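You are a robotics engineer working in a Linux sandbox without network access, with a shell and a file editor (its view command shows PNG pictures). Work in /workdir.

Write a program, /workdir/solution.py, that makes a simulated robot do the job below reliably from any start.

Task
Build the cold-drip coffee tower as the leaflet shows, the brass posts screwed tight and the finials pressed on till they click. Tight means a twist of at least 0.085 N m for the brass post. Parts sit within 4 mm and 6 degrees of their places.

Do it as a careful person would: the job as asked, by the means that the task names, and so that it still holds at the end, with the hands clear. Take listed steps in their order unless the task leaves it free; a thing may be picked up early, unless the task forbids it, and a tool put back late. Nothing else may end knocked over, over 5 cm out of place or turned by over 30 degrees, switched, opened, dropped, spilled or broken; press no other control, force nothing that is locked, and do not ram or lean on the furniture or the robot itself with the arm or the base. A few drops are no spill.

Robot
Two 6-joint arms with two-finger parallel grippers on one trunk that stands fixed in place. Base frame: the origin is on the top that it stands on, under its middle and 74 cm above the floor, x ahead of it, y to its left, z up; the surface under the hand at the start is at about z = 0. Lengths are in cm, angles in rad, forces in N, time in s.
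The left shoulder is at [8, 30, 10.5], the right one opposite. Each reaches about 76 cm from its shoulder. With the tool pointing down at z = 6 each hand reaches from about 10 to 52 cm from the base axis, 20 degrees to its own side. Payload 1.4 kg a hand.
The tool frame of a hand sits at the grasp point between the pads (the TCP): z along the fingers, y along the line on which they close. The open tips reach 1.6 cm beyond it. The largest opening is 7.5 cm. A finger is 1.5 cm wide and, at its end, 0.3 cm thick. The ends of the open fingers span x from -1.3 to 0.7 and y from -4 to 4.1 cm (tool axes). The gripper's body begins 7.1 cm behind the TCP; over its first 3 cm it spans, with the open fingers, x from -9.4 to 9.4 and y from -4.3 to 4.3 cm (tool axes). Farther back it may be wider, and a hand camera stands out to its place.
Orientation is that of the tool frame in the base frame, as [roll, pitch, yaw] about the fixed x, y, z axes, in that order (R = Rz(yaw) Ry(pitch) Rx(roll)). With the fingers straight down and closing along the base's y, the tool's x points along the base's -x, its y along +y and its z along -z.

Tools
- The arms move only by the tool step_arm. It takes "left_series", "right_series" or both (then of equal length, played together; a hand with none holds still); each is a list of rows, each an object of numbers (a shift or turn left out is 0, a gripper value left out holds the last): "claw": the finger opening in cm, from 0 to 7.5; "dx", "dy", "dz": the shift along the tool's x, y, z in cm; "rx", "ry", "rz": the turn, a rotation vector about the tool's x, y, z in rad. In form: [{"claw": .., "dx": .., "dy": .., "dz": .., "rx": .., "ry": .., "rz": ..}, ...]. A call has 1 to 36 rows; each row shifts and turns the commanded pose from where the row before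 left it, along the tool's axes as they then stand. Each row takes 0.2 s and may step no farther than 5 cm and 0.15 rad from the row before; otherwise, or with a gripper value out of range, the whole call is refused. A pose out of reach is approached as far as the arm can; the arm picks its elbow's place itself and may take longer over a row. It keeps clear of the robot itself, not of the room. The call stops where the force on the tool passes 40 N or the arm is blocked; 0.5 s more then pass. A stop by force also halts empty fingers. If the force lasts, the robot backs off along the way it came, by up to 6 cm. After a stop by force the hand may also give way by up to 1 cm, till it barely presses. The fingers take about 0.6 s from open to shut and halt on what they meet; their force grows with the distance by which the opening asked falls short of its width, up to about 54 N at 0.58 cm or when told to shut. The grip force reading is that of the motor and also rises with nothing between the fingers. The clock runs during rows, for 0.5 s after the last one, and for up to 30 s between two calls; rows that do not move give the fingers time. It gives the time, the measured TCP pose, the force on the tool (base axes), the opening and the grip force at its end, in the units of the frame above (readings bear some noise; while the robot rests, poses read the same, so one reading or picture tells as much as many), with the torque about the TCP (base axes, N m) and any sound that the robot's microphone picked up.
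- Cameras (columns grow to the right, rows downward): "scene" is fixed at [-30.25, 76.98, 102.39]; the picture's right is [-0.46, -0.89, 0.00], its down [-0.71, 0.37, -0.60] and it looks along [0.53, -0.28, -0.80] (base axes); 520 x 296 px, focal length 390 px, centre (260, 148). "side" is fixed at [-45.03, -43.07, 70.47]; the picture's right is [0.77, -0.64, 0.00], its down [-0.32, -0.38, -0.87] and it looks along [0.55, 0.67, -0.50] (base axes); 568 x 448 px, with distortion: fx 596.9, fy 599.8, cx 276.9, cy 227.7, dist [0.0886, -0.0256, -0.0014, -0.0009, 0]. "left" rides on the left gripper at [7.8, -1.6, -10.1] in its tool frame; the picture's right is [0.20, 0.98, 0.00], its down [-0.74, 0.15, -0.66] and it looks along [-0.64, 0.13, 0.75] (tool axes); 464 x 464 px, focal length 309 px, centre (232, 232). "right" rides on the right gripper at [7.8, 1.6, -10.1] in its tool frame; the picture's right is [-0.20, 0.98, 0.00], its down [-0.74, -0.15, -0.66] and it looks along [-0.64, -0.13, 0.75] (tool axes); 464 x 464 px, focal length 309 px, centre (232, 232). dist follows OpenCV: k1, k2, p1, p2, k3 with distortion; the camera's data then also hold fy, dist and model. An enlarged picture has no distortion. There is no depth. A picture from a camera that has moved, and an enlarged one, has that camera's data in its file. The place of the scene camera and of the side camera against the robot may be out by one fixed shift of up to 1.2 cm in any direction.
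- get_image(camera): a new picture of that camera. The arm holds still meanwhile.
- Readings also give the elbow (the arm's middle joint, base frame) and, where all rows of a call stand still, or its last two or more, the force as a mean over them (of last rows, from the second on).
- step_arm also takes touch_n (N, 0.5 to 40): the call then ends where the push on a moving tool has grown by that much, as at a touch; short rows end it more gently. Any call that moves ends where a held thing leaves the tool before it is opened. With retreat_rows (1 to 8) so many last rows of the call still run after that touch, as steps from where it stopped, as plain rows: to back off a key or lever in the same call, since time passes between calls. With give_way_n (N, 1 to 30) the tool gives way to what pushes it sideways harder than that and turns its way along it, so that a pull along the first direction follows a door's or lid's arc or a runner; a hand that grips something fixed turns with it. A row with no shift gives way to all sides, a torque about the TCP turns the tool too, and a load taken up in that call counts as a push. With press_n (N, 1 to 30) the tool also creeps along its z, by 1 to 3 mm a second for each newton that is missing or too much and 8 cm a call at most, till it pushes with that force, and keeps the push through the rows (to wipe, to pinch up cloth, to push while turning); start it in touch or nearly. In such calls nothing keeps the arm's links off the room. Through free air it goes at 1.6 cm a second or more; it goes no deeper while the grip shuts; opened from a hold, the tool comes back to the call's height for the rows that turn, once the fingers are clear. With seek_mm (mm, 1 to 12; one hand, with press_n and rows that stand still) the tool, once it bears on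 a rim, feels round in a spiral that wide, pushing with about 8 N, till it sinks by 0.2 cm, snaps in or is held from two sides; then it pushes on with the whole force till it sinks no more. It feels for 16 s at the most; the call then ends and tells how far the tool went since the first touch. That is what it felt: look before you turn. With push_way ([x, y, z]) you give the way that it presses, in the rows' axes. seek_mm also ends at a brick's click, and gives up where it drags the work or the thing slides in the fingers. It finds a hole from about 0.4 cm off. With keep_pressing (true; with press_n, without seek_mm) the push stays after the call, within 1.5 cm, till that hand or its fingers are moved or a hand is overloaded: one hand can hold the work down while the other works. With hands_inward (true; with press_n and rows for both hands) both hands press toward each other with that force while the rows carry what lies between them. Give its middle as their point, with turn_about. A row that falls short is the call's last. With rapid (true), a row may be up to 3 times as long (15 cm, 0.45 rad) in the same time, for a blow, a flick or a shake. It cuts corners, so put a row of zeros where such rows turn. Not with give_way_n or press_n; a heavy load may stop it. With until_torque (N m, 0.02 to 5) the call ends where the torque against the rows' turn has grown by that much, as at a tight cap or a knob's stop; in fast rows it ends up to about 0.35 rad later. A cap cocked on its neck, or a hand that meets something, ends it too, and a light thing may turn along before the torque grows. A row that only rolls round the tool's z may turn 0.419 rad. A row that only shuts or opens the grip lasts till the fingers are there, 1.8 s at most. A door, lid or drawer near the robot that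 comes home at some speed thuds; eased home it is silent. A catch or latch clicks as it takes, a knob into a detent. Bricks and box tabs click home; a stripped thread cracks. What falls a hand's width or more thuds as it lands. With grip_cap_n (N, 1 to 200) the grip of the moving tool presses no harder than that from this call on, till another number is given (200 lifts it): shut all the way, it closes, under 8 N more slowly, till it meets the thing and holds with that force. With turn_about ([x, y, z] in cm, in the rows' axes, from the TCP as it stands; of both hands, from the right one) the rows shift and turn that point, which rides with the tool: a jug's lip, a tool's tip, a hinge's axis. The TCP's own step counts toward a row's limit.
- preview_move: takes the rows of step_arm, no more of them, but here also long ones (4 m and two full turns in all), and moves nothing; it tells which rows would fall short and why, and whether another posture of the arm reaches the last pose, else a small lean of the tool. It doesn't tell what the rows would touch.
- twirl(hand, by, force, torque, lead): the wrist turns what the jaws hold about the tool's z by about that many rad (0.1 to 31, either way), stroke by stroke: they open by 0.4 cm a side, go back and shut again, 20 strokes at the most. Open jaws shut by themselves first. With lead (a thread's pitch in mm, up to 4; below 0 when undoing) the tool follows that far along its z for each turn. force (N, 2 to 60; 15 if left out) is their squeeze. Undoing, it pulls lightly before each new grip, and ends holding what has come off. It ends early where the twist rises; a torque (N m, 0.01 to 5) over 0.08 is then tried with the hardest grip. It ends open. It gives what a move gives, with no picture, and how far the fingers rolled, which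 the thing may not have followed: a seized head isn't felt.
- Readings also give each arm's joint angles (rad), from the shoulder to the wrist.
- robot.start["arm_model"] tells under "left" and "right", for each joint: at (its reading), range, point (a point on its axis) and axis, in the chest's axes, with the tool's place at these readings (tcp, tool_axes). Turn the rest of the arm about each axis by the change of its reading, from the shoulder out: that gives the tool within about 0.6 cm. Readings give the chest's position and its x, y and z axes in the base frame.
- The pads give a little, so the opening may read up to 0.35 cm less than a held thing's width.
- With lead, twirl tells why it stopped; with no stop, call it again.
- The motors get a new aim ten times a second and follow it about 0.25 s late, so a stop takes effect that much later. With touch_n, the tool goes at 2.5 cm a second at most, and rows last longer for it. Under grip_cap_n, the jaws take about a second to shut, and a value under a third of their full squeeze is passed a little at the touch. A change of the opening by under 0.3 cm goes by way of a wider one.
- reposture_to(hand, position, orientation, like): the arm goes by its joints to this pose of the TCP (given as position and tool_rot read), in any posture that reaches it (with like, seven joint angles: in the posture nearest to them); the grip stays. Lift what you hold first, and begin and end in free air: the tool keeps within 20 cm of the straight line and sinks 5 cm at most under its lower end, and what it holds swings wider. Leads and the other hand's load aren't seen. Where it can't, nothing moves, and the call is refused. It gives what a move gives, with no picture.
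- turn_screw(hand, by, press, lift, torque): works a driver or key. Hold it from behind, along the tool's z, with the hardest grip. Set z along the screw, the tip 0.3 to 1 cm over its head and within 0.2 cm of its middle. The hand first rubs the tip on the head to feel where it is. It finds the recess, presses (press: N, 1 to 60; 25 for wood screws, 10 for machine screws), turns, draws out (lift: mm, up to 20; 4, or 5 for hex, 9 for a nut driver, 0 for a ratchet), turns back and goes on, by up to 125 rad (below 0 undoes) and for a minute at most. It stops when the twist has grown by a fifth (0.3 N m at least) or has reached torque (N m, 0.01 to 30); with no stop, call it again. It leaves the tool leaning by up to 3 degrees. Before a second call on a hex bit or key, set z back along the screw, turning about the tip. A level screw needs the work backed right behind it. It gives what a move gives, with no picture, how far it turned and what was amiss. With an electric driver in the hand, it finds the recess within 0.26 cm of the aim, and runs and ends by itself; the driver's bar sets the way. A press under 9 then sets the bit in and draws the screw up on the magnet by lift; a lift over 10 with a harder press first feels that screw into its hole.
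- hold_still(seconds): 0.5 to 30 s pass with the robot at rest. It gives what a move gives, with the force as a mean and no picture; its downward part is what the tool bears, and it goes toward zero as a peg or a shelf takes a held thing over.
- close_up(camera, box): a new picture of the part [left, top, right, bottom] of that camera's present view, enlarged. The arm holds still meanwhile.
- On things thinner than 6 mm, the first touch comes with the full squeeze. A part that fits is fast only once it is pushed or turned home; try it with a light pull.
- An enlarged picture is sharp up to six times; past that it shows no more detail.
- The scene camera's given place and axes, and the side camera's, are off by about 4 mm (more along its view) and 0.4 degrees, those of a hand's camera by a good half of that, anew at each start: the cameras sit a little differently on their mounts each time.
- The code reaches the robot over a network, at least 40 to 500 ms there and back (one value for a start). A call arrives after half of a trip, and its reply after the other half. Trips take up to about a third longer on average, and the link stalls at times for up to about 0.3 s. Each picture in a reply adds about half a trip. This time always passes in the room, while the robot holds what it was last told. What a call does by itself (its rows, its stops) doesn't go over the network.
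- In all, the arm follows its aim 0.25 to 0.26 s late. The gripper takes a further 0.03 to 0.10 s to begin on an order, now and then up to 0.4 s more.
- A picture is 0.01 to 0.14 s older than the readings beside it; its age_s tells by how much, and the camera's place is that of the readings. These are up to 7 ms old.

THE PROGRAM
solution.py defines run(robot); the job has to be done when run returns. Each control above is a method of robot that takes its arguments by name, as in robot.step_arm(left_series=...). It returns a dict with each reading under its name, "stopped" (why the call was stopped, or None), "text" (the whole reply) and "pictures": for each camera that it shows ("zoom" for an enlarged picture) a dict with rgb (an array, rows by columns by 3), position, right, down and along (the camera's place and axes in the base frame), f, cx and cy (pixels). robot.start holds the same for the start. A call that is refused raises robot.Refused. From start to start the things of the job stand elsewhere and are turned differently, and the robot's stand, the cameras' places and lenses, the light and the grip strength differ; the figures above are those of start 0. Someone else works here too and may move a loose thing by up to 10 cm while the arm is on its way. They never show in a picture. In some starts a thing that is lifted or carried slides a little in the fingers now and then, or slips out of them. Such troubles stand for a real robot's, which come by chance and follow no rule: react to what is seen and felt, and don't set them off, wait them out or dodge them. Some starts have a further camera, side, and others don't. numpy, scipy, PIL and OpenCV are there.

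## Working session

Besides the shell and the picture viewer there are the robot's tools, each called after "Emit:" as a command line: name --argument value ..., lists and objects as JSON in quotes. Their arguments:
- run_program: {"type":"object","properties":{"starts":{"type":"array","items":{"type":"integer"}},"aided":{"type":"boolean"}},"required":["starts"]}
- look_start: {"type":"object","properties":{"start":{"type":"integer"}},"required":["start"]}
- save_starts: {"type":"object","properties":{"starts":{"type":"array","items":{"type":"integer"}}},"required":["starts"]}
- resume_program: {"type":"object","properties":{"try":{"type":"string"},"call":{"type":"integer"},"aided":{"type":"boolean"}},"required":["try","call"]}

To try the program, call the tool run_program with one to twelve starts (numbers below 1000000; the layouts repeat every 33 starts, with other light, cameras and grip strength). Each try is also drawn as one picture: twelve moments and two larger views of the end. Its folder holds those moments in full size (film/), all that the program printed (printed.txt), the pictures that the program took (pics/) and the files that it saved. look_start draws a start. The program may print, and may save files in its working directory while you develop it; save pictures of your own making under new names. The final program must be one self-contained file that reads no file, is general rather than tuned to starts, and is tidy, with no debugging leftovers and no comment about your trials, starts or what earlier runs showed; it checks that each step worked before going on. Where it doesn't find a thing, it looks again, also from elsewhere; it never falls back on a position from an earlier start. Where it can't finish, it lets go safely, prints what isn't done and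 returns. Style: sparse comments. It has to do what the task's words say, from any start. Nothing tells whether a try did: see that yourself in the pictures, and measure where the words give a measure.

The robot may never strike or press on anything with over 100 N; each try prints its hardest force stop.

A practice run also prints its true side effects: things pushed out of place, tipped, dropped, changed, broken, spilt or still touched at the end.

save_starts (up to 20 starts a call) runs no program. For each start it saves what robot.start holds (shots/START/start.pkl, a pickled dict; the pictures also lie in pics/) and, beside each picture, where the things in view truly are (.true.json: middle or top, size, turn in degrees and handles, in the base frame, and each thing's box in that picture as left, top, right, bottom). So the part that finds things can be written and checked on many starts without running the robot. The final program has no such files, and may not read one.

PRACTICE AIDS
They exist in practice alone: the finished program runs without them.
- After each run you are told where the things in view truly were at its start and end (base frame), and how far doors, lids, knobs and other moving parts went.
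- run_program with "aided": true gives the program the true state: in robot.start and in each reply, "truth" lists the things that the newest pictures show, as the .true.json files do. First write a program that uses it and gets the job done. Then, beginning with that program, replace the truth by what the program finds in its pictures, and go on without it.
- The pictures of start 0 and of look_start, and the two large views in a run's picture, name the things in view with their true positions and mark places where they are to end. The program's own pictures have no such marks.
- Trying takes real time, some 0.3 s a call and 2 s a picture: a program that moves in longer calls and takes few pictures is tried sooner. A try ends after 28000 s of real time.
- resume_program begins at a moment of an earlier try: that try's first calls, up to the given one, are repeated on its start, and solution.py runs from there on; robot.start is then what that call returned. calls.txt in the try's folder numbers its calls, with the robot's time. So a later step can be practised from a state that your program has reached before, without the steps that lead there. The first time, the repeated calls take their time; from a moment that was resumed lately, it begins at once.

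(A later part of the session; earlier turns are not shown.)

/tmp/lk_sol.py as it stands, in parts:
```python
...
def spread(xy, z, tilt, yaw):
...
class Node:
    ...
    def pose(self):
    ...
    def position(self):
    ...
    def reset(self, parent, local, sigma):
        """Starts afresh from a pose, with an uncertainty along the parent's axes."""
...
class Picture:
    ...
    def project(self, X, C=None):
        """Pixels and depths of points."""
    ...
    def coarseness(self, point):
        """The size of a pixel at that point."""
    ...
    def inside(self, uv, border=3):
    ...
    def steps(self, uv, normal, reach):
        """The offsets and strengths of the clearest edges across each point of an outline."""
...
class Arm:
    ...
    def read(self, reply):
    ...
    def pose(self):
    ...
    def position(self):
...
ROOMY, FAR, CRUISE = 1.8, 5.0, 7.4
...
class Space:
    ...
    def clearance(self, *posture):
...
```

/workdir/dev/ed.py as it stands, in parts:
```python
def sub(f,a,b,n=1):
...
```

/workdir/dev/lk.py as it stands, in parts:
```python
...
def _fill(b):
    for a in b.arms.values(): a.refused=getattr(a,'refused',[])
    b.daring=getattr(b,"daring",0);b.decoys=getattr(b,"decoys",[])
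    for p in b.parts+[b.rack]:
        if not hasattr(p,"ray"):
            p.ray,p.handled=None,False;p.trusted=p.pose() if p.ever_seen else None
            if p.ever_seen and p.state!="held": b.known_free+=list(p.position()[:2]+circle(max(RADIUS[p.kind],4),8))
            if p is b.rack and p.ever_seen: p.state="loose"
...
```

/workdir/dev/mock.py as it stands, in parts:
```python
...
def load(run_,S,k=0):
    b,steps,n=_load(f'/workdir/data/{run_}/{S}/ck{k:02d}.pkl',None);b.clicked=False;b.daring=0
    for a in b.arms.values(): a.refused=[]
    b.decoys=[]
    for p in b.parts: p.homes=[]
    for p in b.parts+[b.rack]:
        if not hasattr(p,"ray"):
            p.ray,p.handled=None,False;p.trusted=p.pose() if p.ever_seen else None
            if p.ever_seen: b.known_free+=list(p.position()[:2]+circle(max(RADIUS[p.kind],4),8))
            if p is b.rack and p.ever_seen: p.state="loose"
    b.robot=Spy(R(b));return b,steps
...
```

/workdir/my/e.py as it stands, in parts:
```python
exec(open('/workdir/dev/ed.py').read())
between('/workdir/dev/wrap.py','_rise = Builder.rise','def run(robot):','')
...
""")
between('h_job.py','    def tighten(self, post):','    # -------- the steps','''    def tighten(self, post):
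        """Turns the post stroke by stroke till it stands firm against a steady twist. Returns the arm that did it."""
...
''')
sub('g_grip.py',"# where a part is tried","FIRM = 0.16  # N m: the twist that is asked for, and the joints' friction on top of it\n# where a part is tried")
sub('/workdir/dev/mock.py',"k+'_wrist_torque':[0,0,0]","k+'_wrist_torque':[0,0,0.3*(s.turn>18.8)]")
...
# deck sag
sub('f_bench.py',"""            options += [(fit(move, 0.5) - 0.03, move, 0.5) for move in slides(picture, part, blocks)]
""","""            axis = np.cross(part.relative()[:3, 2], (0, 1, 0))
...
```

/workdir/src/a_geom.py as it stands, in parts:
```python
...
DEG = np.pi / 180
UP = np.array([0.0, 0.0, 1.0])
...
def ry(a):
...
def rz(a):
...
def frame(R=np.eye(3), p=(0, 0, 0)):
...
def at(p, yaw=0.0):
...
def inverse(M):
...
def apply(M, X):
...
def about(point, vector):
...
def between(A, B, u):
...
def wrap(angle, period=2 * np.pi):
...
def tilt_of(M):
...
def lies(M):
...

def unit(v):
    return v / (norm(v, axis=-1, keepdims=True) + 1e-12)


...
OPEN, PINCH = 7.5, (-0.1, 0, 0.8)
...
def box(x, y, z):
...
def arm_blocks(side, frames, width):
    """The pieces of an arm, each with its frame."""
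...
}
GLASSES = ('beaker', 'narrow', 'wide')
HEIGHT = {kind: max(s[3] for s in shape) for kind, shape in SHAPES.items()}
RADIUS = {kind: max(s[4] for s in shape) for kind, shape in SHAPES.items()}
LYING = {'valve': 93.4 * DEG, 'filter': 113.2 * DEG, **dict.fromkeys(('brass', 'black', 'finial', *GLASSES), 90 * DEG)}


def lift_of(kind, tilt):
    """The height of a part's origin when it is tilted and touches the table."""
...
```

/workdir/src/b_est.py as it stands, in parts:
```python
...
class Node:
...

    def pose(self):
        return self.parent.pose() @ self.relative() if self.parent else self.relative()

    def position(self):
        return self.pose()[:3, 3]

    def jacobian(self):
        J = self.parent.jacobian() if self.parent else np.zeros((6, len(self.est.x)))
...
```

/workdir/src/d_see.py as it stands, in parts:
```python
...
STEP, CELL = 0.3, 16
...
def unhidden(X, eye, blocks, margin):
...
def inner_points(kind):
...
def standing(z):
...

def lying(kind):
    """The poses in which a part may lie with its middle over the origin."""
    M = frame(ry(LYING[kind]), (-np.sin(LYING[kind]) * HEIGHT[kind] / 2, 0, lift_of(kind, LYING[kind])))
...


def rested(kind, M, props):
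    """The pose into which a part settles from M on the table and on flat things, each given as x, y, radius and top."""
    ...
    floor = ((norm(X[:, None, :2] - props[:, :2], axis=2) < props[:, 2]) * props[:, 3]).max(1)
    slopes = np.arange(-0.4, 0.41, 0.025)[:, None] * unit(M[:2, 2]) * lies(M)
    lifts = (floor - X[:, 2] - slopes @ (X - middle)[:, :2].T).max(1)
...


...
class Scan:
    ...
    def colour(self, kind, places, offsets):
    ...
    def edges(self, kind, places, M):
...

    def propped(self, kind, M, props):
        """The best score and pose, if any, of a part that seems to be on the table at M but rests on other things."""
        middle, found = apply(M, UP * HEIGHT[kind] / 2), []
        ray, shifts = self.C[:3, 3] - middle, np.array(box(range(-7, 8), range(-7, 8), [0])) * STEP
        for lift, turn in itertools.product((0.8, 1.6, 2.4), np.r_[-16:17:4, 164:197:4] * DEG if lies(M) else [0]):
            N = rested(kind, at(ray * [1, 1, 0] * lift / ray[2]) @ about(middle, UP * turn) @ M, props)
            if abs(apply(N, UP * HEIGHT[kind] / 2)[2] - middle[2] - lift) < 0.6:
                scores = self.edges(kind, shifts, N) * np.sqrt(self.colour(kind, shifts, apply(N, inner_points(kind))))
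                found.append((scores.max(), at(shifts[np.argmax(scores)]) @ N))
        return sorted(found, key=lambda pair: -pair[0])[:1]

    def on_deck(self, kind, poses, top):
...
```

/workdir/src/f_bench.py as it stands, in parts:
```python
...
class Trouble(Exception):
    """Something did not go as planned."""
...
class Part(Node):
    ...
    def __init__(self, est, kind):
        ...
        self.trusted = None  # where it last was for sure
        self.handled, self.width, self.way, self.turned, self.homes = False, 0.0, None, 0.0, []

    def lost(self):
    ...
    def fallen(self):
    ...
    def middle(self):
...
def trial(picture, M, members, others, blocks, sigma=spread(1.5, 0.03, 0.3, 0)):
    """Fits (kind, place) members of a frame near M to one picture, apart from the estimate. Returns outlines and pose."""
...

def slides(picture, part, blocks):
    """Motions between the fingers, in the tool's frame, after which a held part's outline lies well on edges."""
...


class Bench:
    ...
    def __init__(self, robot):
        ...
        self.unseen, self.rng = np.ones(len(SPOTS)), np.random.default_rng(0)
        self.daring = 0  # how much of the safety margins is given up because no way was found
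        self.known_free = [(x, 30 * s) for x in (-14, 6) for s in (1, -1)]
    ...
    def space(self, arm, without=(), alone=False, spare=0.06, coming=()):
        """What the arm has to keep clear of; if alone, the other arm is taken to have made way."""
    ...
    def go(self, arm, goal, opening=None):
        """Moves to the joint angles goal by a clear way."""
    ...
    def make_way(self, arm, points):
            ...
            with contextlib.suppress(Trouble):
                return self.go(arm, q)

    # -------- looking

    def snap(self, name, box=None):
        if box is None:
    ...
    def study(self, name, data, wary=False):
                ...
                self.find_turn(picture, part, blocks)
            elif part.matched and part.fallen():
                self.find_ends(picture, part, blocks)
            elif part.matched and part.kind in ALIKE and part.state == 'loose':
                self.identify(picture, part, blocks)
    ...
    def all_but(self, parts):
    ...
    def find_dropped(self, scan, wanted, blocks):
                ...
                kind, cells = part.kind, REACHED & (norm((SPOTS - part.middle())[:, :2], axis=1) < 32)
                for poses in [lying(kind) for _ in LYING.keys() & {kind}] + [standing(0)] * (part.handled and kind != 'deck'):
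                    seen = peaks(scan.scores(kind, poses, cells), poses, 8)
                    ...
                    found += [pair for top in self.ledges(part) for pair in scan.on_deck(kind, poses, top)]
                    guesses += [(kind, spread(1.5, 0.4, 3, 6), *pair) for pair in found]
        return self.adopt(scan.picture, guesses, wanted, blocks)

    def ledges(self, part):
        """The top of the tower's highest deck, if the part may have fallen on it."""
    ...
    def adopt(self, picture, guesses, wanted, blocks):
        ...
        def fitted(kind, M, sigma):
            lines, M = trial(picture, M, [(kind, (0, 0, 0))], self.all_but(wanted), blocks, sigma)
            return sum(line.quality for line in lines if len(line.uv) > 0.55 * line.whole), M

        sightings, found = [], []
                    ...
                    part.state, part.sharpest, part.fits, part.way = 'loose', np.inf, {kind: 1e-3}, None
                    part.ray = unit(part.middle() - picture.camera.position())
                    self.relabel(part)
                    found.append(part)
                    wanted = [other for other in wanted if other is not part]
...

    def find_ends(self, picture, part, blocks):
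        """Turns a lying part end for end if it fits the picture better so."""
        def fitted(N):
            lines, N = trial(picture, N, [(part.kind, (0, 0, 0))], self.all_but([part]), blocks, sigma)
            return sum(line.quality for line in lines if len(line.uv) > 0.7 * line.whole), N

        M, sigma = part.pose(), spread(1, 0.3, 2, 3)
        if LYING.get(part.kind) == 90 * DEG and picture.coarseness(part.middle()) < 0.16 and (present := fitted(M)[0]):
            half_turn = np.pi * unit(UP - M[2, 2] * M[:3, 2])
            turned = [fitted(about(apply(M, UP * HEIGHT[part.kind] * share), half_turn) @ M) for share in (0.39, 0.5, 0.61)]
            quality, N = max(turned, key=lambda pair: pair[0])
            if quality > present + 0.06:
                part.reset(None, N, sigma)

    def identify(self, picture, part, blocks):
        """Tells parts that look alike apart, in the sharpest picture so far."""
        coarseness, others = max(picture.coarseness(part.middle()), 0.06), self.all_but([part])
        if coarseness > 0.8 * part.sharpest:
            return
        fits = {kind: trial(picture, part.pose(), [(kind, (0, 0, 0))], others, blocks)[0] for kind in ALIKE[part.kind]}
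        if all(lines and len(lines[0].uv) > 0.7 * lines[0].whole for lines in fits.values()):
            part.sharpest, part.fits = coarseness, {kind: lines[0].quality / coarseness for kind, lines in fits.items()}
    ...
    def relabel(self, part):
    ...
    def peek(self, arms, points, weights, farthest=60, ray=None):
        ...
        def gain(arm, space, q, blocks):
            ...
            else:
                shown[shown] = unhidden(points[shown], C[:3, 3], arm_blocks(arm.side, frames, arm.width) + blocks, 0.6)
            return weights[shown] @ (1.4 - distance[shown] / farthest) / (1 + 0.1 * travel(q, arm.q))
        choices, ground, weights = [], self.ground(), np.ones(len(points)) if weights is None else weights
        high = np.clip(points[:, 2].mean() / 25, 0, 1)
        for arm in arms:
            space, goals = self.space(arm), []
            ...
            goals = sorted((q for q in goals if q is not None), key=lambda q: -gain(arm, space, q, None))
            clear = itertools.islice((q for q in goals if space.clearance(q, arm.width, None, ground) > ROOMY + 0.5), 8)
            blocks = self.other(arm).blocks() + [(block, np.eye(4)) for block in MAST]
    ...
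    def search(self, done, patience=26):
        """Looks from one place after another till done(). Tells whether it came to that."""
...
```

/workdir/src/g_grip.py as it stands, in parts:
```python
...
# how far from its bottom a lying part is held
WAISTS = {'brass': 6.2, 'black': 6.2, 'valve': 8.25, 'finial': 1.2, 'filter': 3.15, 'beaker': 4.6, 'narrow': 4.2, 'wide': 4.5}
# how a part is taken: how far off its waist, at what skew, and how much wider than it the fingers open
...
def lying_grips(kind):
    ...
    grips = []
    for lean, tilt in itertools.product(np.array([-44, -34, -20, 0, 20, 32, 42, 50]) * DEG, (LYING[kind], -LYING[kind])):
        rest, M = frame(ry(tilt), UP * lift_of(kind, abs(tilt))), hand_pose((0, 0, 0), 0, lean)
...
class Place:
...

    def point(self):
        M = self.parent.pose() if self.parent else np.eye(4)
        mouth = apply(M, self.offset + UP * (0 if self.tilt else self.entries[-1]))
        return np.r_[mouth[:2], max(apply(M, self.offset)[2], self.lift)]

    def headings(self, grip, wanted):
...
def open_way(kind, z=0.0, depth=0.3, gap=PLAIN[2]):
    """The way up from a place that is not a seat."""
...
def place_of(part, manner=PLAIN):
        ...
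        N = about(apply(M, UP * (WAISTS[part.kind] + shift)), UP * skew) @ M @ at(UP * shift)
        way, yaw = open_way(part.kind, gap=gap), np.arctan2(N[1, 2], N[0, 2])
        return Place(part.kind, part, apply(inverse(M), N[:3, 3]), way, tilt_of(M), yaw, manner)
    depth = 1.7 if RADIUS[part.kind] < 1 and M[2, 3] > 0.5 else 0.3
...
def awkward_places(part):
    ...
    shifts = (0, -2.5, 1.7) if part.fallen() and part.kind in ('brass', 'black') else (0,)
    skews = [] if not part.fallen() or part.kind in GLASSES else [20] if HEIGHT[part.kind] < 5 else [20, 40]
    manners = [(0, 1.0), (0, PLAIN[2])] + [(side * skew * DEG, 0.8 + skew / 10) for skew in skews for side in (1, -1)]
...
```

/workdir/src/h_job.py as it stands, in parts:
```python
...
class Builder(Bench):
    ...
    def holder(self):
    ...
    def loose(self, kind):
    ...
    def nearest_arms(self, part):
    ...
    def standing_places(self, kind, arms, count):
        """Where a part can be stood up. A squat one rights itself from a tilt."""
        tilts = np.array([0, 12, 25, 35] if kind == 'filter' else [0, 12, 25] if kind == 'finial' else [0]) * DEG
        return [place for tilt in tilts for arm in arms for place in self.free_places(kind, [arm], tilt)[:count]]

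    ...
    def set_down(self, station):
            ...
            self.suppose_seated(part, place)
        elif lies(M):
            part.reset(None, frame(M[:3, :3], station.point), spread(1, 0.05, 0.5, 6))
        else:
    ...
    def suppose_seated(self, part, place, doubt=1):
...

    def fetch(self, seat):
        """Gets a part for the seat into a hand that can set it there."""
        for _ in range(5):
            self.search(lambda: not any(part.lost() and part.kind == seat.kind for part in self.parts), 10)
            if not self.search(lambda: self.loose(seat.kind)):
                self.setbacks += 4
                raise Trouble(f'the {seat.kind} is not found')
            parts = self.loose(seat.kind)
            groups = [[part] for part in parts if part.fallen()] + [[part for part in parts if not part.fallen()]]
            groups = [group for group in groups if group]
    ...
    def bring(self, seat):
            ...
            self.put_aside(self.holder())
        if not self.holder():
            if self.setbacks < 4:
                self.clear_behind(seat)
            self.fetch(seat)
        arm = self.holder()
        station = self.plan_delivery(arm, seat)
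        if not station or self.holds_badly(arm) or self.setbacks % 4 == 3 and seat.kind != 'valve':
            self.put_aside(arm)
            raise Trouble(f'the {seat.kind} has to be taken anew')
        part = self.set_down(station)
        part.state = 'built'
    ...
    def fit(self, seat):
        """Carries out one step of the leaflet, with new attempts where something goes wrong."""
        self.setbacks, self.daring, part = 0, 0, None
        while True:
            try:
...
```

```bash
cd /workdir && cat > /tmp/e5.py <<'EOF'
exec(open('/workdir/dev/ed.py').read())
sub('a_geom.py', "GLASSES = ('beaker', 'narrow', 'wide')\n", "GLASSES, CAPS = ('beaker', 'narrow', 'wide'), ('collar', 'spreader', 'lid')\n")
sub('a_geom.py', """LYING = {'valve': 93.4 * DEG, 'filter': 113.2 * DEG, **dict.fromkeys(('brass', 'black', 'finial', *GLASSES), 90 * DEG)}
""", """LYING = {'valve': 93.4 * DEG, 'filter': 113.2 * DEG, **dict.fromkeys(('brass', 'black', 'finial', *GLASSES), 90 * DEG),
         **dict.fromkeys(CAPS, np.pi)}
""")
sub('a_geom.py', """def unit(v):""", """def on_end(M):
    return abs(M[2, 2]) > 0.9


def unit(v):""")
between('d_see.py', "def lying(kind):", "def rested(", '''def tumbled(kind):
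    """The groups of poses in which a part that has fallen over may rest, with its middle over the origin."""
    groups = []
    for tilt in [LYING[kind]] + [np.pi] * (kind in GLASSES) if kind in LYING else []:
        M = frame(ry(tilt), (-np.sin(tilt) * HEIGHT[kind] / 2, 0, lift_of(kind, tilt)))
        groups.append([frame(rz(yaw)) @ M for yaw in np.arange(0, 360, 360 if on_end(M) else 4 if HEIGHT[kind] > 8 else 10) * DEG])
    return groups


''')
sub('d_see.py', "* unit(M[:2, 2]) * lies(M)", "* unit(M[:2, 2]) * (not on_end(M))")
sub('d_see.py', "np.r_[-16:17:4, 164:197:4] * DEG if lies(M) else [0]):", "[0] if on_end(M) else np.r_[-16:17:4, 164:197:4] * DEG):")
sub('d_see.py', """                scores = self.edges(kind, shifts, N) * np.sqrt(self.colour(kind, shifts, apply(N, inner_points(kind))))
                found.append((scores.max(), at(shifts[np.argmax(scores)]) @ N))
        return sorted(found, key=lambda pair: -pair[0])[:1]
""", """                found.append(self.best_near(kind, N, 7))
        return sorted(found, key=lambda pair: -pair[0])[:1]
""")
sub('d_see.py', """        ray, shifts = self.C[:3, 3] - middle, np.array(box(range(-7, 8), range(-7, 8), [0])) * STEP
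""", """        ray = self.C[:3, 3] - middle
""")
sub('d_see.py', """    def propped(self, kind, M, props):
""", '''    def best_near(self, kind, M, steps):
        shifts = np.array(box(*[range(-steps, steps + 1)] * 2, [0])) * STEP
        scores = self.edges(kind, shifts, M) * np.sqrt(self.colour(kind, shifts, apply(M, inner_points(kind))))
        return scores.max(), at(shifts[np.argmax(scores)]) @ M

    def propped(self, kind, M, props):
''')
sub('f_bench.py', "for poses in [lying(kind) for _ in LYING.keys() & {kind}] + [standing(0)]", "for poses in tumbled(kind) + [standing(0)]")
sub('f_bench.py', """                    guesses += [(kind, spread(1.5, 0.4, 3, 6), *pair) for pair in found]
""", """                    guesses += [(kind, spread(1.5, 0.4, 3, 6), *pair) for pair in found]
                if part.handled and self.seat.kind == kind and norm((self.seat.point() - part.middle())[:2]) < 8:
                    guesses.append((kind, spread(0.4, 0.4, 3, 0), *scan.best_near(kind, self.seat.pose(), 1)))
""")
sub('f_bench.py', """        self.daring = 0  #""", """        self.seat = None  # the one that is being filled
        self.daring = 0  #""")
sub('f_bench.py', """        self.handled, self.width, self.way, self.turned, self.homes = False, 0.0, None, 0.0, []
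""", """        self.handled, self.tumbled, self.width, self.way, self.turned, self.homes = False, False, 0.0, None, 0.0, []
""")
sub('f_bench.py', """                    part.ray = unit(part.middle() - picture.camera.position())
                    self.relabel(part)
""", """                    part.ray, part.tumbled = unit(part.middle() - picture.camera.position()), part.handled or lies(M)
                    self.relabel(part)
""")
sub('f_bench.py', """            lines, M = trial(picture, M, [(kind, (0, 0, 0))], self.all_but(wanted), blocks, sigma)
            return sum(line.quality for line in lines if len(line.uv) > 0.55 * line.whole), M
""", """            others = [(part, N) for part, N in self.all_but(wanted) if part.kind not in GLASSES or norm((N - M)[:3, 3]) > 2.5]
            lines, M = trial(picture, M, [(kind, (0, 0, 0))], others, blocks, sigma)
            return sum(line.quality for line in lines if len(line.uv) > 0.55 * line.whole), M
""")
sub('f_bench.py', """            elif part.matched and part.fallen():
                self.find_ends(picture, part, blocks)
""", """            elif part.matched and part.tumbled and part.state == 'loose' and not part.way:
                self.find_ends(picture, part, blocks)
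""")
between('f_bench.py', "    def find_ends(self, picture, part, blocks):", "    def identify(", '''    def find_ends(self, picture, part, blocks):
        """Turns a part that has tumbled end for end if it fits the picture better so."""
        def fitted(N):
            lines, N = trial(picture, N, [(part.kind, (0, 0, 0))], self.all_but([part]), blocks, sigma)
            return sum(line.quality for line in lines if len(line.uv) > 0.7 * line.whole), N

        def turned(share):
            return about(apply(M, UP * HEIGHT[part.kind] * share), np.pi * (M[:3, 0] if on_end(M) else unit(UP - M[2, 2] * M[:3, 2]))) @ M

        M, sigma = part.pose(), spread(1, 0.3, 2, 3)
        turnable = part.kind in GLASSES + CAPS if on_end(M) else LYING.get(part.kind) == 90 * DEG
        if not turnable or picture.coarseness(part.middle()) > 0.13 or not (present := fitted(M)[0]):
            return
        if part.kind != 'beaker':
            quality, N = max(map(fitted, map(turned, [0.5] if on_end(M) else [0.39, 0.5, 0.61])), key=lambda pair: pair[0])
            if quality > present + 0.06:
                part.reset(None, N, sigma)
        elif on_end(M) and floor_shows(picture, part.middle(), blocks) == lies(M):
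            part.reset(None, turned(0.5), sigma)

''')
sub('f_bench.py', """def slides(picture, part, blocks):""", '''def floor_shows(picture, middle, blocks):
    """Tells whether the beaker's floor shows through it at its lower end, or gives None if the view is unfit."""
    eye = picture.camera.position()
    angles = np.arctan2(*(middle - eye)[1::-1]) + np.linspace(-1.35, 1.35, 26)
    X = middle + np.c_[2.55 * np.cos(angles), 2.55 * np.sin(angles), np.full(26, -3.25)]
    uv = picture.project(X)[0]
    if not (0.5 < unit(eye - middle)[2] < 0.94 and picture.inside(uv).all() and unhidden(X, eye, blocks, 0.2).all()):
        return None
    offset, strength = picture.steps(uv, unit(np.gradient(uv, axis=0))[:, ::-1] * [-1, 1], 3)
    return (strength * np.exp(-0.5 * (offset / 0.8) ** 2)).max(1).mean() > 0.37


def slides(picture, part, blocks):''')
# open fingers for looking
sub('f_bench.py', "arm_blocks(arm.side, frames, arm.width) + blocks, 0.6)", "arm_blocks(arm.side, frames, widths[arm]) + blocks, 0.6)")
sub('f_bench.py', """        high = np.clip(points[:, 2].mean() / 25, 0, 1)
""", """        high, widths = np.clip(points[:, 2].mean() / 25, 0, 1), {arm: arm.width if arm.load else OPEN for arm in arms}
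""")
sub('f_bench.py', "if space.clearance(q, arm.width, None, ground) > ROOMY + 0.5), 8)", "if space.clearance(q, widths[arm], None, ground) > ROOMY + 0.5), 8)")
sub('f_bench.py', """            try:
                self.go(arm, q)
            except Trouble:
                continue
""", """            try:
                self.go(arm, q, None if arm.load else OPEN)
            except Trouble:
                continue
""")
sub('g_grip.py', "'wide': 4.5}", "'wide': 4.5,\n          **dict.fromkeys(CAPS, 1.2)}")
sub('g_grip.py', "(LYING[kind], -LYING[kind])):", "{LYING[kind], wrap(-LYING[kind] - 1e-9)}):") if 0 else None
sub('g_grip.py', "way, yaw = open_way(part.kind, gap=gap), np.arctan2(N[1, 2], N[0, 2])", "way, yaw = open_way(part.kind, gap=gap), None if on_end(M) else np.arctan2(N[1, 2], N[0, 2])")
sub('g_grip.py', "apply(inverse(M), N[:3, 3]), way, tilt_of(M), yaw, manner)", "apply(inverse(M), N[:3, 3]), way, np.pi if on_end(M) else tilt_of(M), yaw, manner)")
sub('g_grip.py', "skews = [] if not part.fallen() or part.kind in GLASSES else", "skews = [] if not part.fallen() or part.kind in GLASSES + CAPS else")
sub('g_grip.py', """    def point(self):
        M = self.parent.pose() if self.parent else np.eye(4)
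        mouth = apply(M, self.offset + UP * (0 if self.tilt else self.entries[-1]))
        return np.r_[mouth[:2], max(apply(M, self.offset)[2], self.lift)]
""", """    def pose(self):
        return (self.parent.pose() if self.parent else np.eye(4)) @ at(self.offset)

    def point(self):
        M = self.pose()
        return np.r_[apply(M, UP * (0 if self.tilt else self.entries[-1]))[:2], max(M[2, 3], self.lift)]
""")
sub('h_job.py', """        tilts = np.array([0, 12, 25, 35] if kind == 'filter' else [0, 12, 25] if kind == 'finial' else [0]) * DEG
""", """        tilts = np.array([0, 60, 70, 77] if kind in CAPS else {'filter': [0, 12, 25, 35], 'finial': [0, 12, 25]}.get(kind, [0])) * DEG
""")
sub('h_job.py', "        elif lies(M):\n            part.reset(None, frame(M[:3, :3], station.point)", "        elif place.yaw is not None:\n            part.reset(None, frame(M[:3, :3], station.point)")
sub('h_job.py', """            self.search(lambda: not any(part.lost() and part.kind == seat.kind for part in self.parts), 10)
            if not self.search(lambda: self.loose(seat.kind)):
                self.setbacks += 4
                raise Trouble(f'the {seat.kind} is not found')
            parts = self.loose(seat.kind)
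""", """            parts = self.find(seat.kind)
""")
sub('h_job.py', """    def fetch(self, seat):
""", """    def find(self, kind):
        self.search(lambda: not any(part.lost() and part.kind == kind for part in self.parts), 10)
        if not self.search(lambda: self.loose(kind)):
            self.setbacks += 4
            raise Trouble(f'the {kind} is not found')
        return self.loose(kind)

    def fetch(self, seat):
""")
sub('h_job.py', """        if not self.holder():
            if self.setbacks < 4:
""", """        if not self.holder():
            for part in self.find(seat.kind):
                if not part.way and on_end(part.pose()) and norm(part.position() - seat.pose()[:3, 3]) < 1.5:  # it fell into its seat
                    part.way = seat.way
                    if part.kind != 'finial':
                        part.state = 'built'
                        self.suppose_seated(part, seat)
                        return part, self.nearest_arms(part)[0]
            if self.setbacks < 4:
""")
sub('h_job.py', "        self.setbacks, self.daring, part = 0, 0, None\n", "        self.seat, self.setbacks, self.daring, part = seat, 0, 0, None\n")
EOF
python /tmp/e5.py && grep -n "lying(\|\.shown\b" src/*.py dev/lk.py dev/mock*.py; sed -i 's/^    b.daring=getattr(b,"daring",0);/    b.seat=getattr(b,"seat",None)\n    for p in b.parts+[b.rack]: p.tumbled=getattr(p,"tumbled",p.handled or p.fallen())\n    b.daring=getattr(b,"daring",0);/' dev/lk.py; sed -i 's/    for p in b.parts: p.homes=\[\]/    for p in b.parts+[b.rack]: p.homes=[];p.tumbled=False/' dev/mock.py; cat dev/mock_lie.py
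```

```text
src/d_see.py:109:        for cell in CELLS[cells & self.shown(poses[0][2, 3])]:
dev/mock_lie.py:14:        c=src+rng.random()*0.6*(b.base.position()-src)+rng.normal(size=3)*6;M=at(c*[1,1,0])@lying(kind)[rng.integers(len(lying(kind)))]
"""mock_lie.py seed count : parts laid down at random, kinematic dry run of that step"""
import sys;seed,count=int(sys.argv[1]),int(sys.argv[2]);kinds=sys.argv[3:]
exec(open('/workdir/dev/mock.py').read().split("if __name__")[0])
os.makedirs(f'/tmp/mlie{seed}',exist_ok=True);os.chdir(f'/tmp/mlie{seed}')
for n in range(count):
    rng=np.random.default_rng(seed*1000+n)
    kind=(kinds or list(LYING))[n%len(kinds or LYING)];k=rng.choice([i for i,x in enumerate(LEAFLET) if x==kind])
    f=rng.choice(sorted(glob.glob('/workdir/data/02[23]/*/ck%02d.pkl'%k))) if (glob:=__import__('glob')) else 0
    _LOG[0]=open(f'log{n}.txt','w',buffering=1);_T0[0]=time.process_time()
    b,steps=load(f.split('/')[-3],f.split('/')[-2],k)
    if not b.loose(kind): continue
    p=b.loose(kind)[0];src=p.position();b.in_rack.pop(p,None);p.state='held';sp=b.space(b.arms['left'],alone=True);p.state='loose'
    for _ in range(500):
        c=src+rng.random()*0.6*(b.base.position()-src)+rng.normal(size=3)*6;M=at(c*[1,1,0])@lying(kind)[rng.integers(len(lying(kind)))]
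        X=apply(M,SURFACE[kind])
        if (KDTree(X).query(sp.points)[0]-sp.radii).min()>0.3 and c[0]>2 and (X[:,:2]@sp.fence[:,:2].T+sp.fence[:,2]).max()<3 and not any(norm((o.position()-c)[:2])<RADIUS[o.kind] for o in b.known() if o is not p): break
    p.reset(None,M,spread(.1,.05,.3,1));p.handled=True;b.trust(p);ok='ok'
    gap=(KDTree(X).query(sp.points)[0]-sp.radii).min()
    try: b.fit(b.seat_for(kind))
    except Exception as e: log(traceback.format_exc());ok='FAIL '+repr(e)[:60]
    L=open(f'log{n}.txt').read()
    _print(n,f.split('/')[-2],kind,c[:2].round(0),'yaw %.0f gap %.1f'%(np.arctan2(M[1,2],M[0,2])/DEG,gap),ok,'takes',L.count('> take'),'setb',b.setbacks,'cpu %.0f'%(time.process_time()-_T0[0]),' '.join(__import__('re').findall(r'> (?:take|set_down) St\(. \w+ h-?\d+ lean(-?\d+).*?\)(?: tilt\d+)?',L)),flush=True)
```

```bash
cd /workdir && sed -i 's|@lying(kind)\[rng.integers(len(lying(kind)))\]|@(g:=tumbled(kind)[-1])[rng.integers(len(g))]|; s|data/02\[23\]/|data/03[3]/|' dev/mock_lie.py && export OMP_NUM_THREADS=1 && (timeout 500 python dev/mock_lie.py 1 12 collar spreader lid > /tmp/o1 2>&1 & timeout 500 python dev/mock_lie.py 2 12 beaker narrow wide > /tmp/o2 2>&1; wait; cat /tmp/o1 /tmp/o2 | cut -c1-200)
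```

```text
0 111 collar [23. 19.] yaw 0 gap 2.7 FAIL KeyError('dev cap') takes 2 setb 6 cpu 431 45 45 22 22
0 111 beaker [37.  0.] yaw 0 gap 5.4 ok takes 4 setb 0 cpu 14 140 140 -58 -58 22 22 0 -0
1 108 narrow [43.  9.] yaw 0 gap 0.4 ok takes 3 setb 0 cpu 6 132 132 56 56 22 22
2 138 wide [30. 23.] yaw 0 gap 4.6 ok takes 3 setb 0 cpu 6 132 132 -48 -48 40 40
3 133 beaker [46. 31.] yaw 0 gap 0.3 ok takes 3 setb 0 cpu 12 -124 -124 -48 -48 10 10
4 133 narrow [56.  5.] yaw 0 gap 5.7 ok takes 3 setb 0 cpu 7 -134 -134 -48 -48 28 28
5 112 wide [24. 25.] yaw 0 gap 6.3 ok takes 3 setb 0 cpu 4 132 132 56 56 34 34
6 110 beaker [ 53. -18.] yaw 0 gap 5.6 ok takes 3 setb 0 cpu 11 140 140 56 56 0 -0
7 114 narrow [24. -5.] yaw 0 gap 0.8 ok takes 3 setb 0 cpu 6 140 140 56 56 40 40
8 133 wide [29.  6.] yaw 0 gap 1.6 ok takes 3 setb 0 cpu 10 132 132 56 56 56 56
9 138 beaker [42. 21.] yaw 0 gap 5.4 ok takes 4 setb 0 cpu 10 140 140 56 56 22 22 0 0
10 133 narrow [53.  3.] yaw 0 gap 4.5 ok takes 3 setb 0 cpu 6 -134 -134 -48 -48 28 28
11 133 wide [23. -1.] yaw 0 gap 11.3 ok takes 3 setb 0 cpu 5 132 132 56 56 40 40
```

```bash
cd /workdir && wc -l src/*.py && ls && ls dev
```

```text
   343 src/a_geom.py
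   262 src/b_est.py
   131 src/c_arm.py
   169 src/d_see.py
   195 src/e_plan.py
   654 src/f_bench.py
   182 src/g_grip.py
   590 src/h_job.py
  2526 total
data
dev
final_031.py
my
pics
runs
shots
solution.py
src
src_bak_022
src_bak_023
src_bak_024
src_bak_026
src_bak_028
src_bak_030
src_bak_033
src_bak_034
start0
axis.py
ba.py
ba1.py
ba2.py
base.py
bias.py
cal.py
ctx.sh
ed.py
exp1.py
exp2.py
exp3.py
exp4.py
exp5.py
exp6.py
exp7.py
filt.py
final.py
floor.py
geo.json
geo.py
keep.sh
lib1.py
lie_eval.py
lk.py
mk.py
mock.py
mock0.py
mock_lie.py
mocks.sh
moved.py
moved_risk.py
off.py
probe_self.py
selffit.py
shape.py
slide_eval.py
slides.py
stack.py
studs.py
sum.sh
tight.py
tour1.py
tour2.py
tour3.py
tour4.py
tour5.py
tour6.py
valve.py
wrap.py
zoom.py
```

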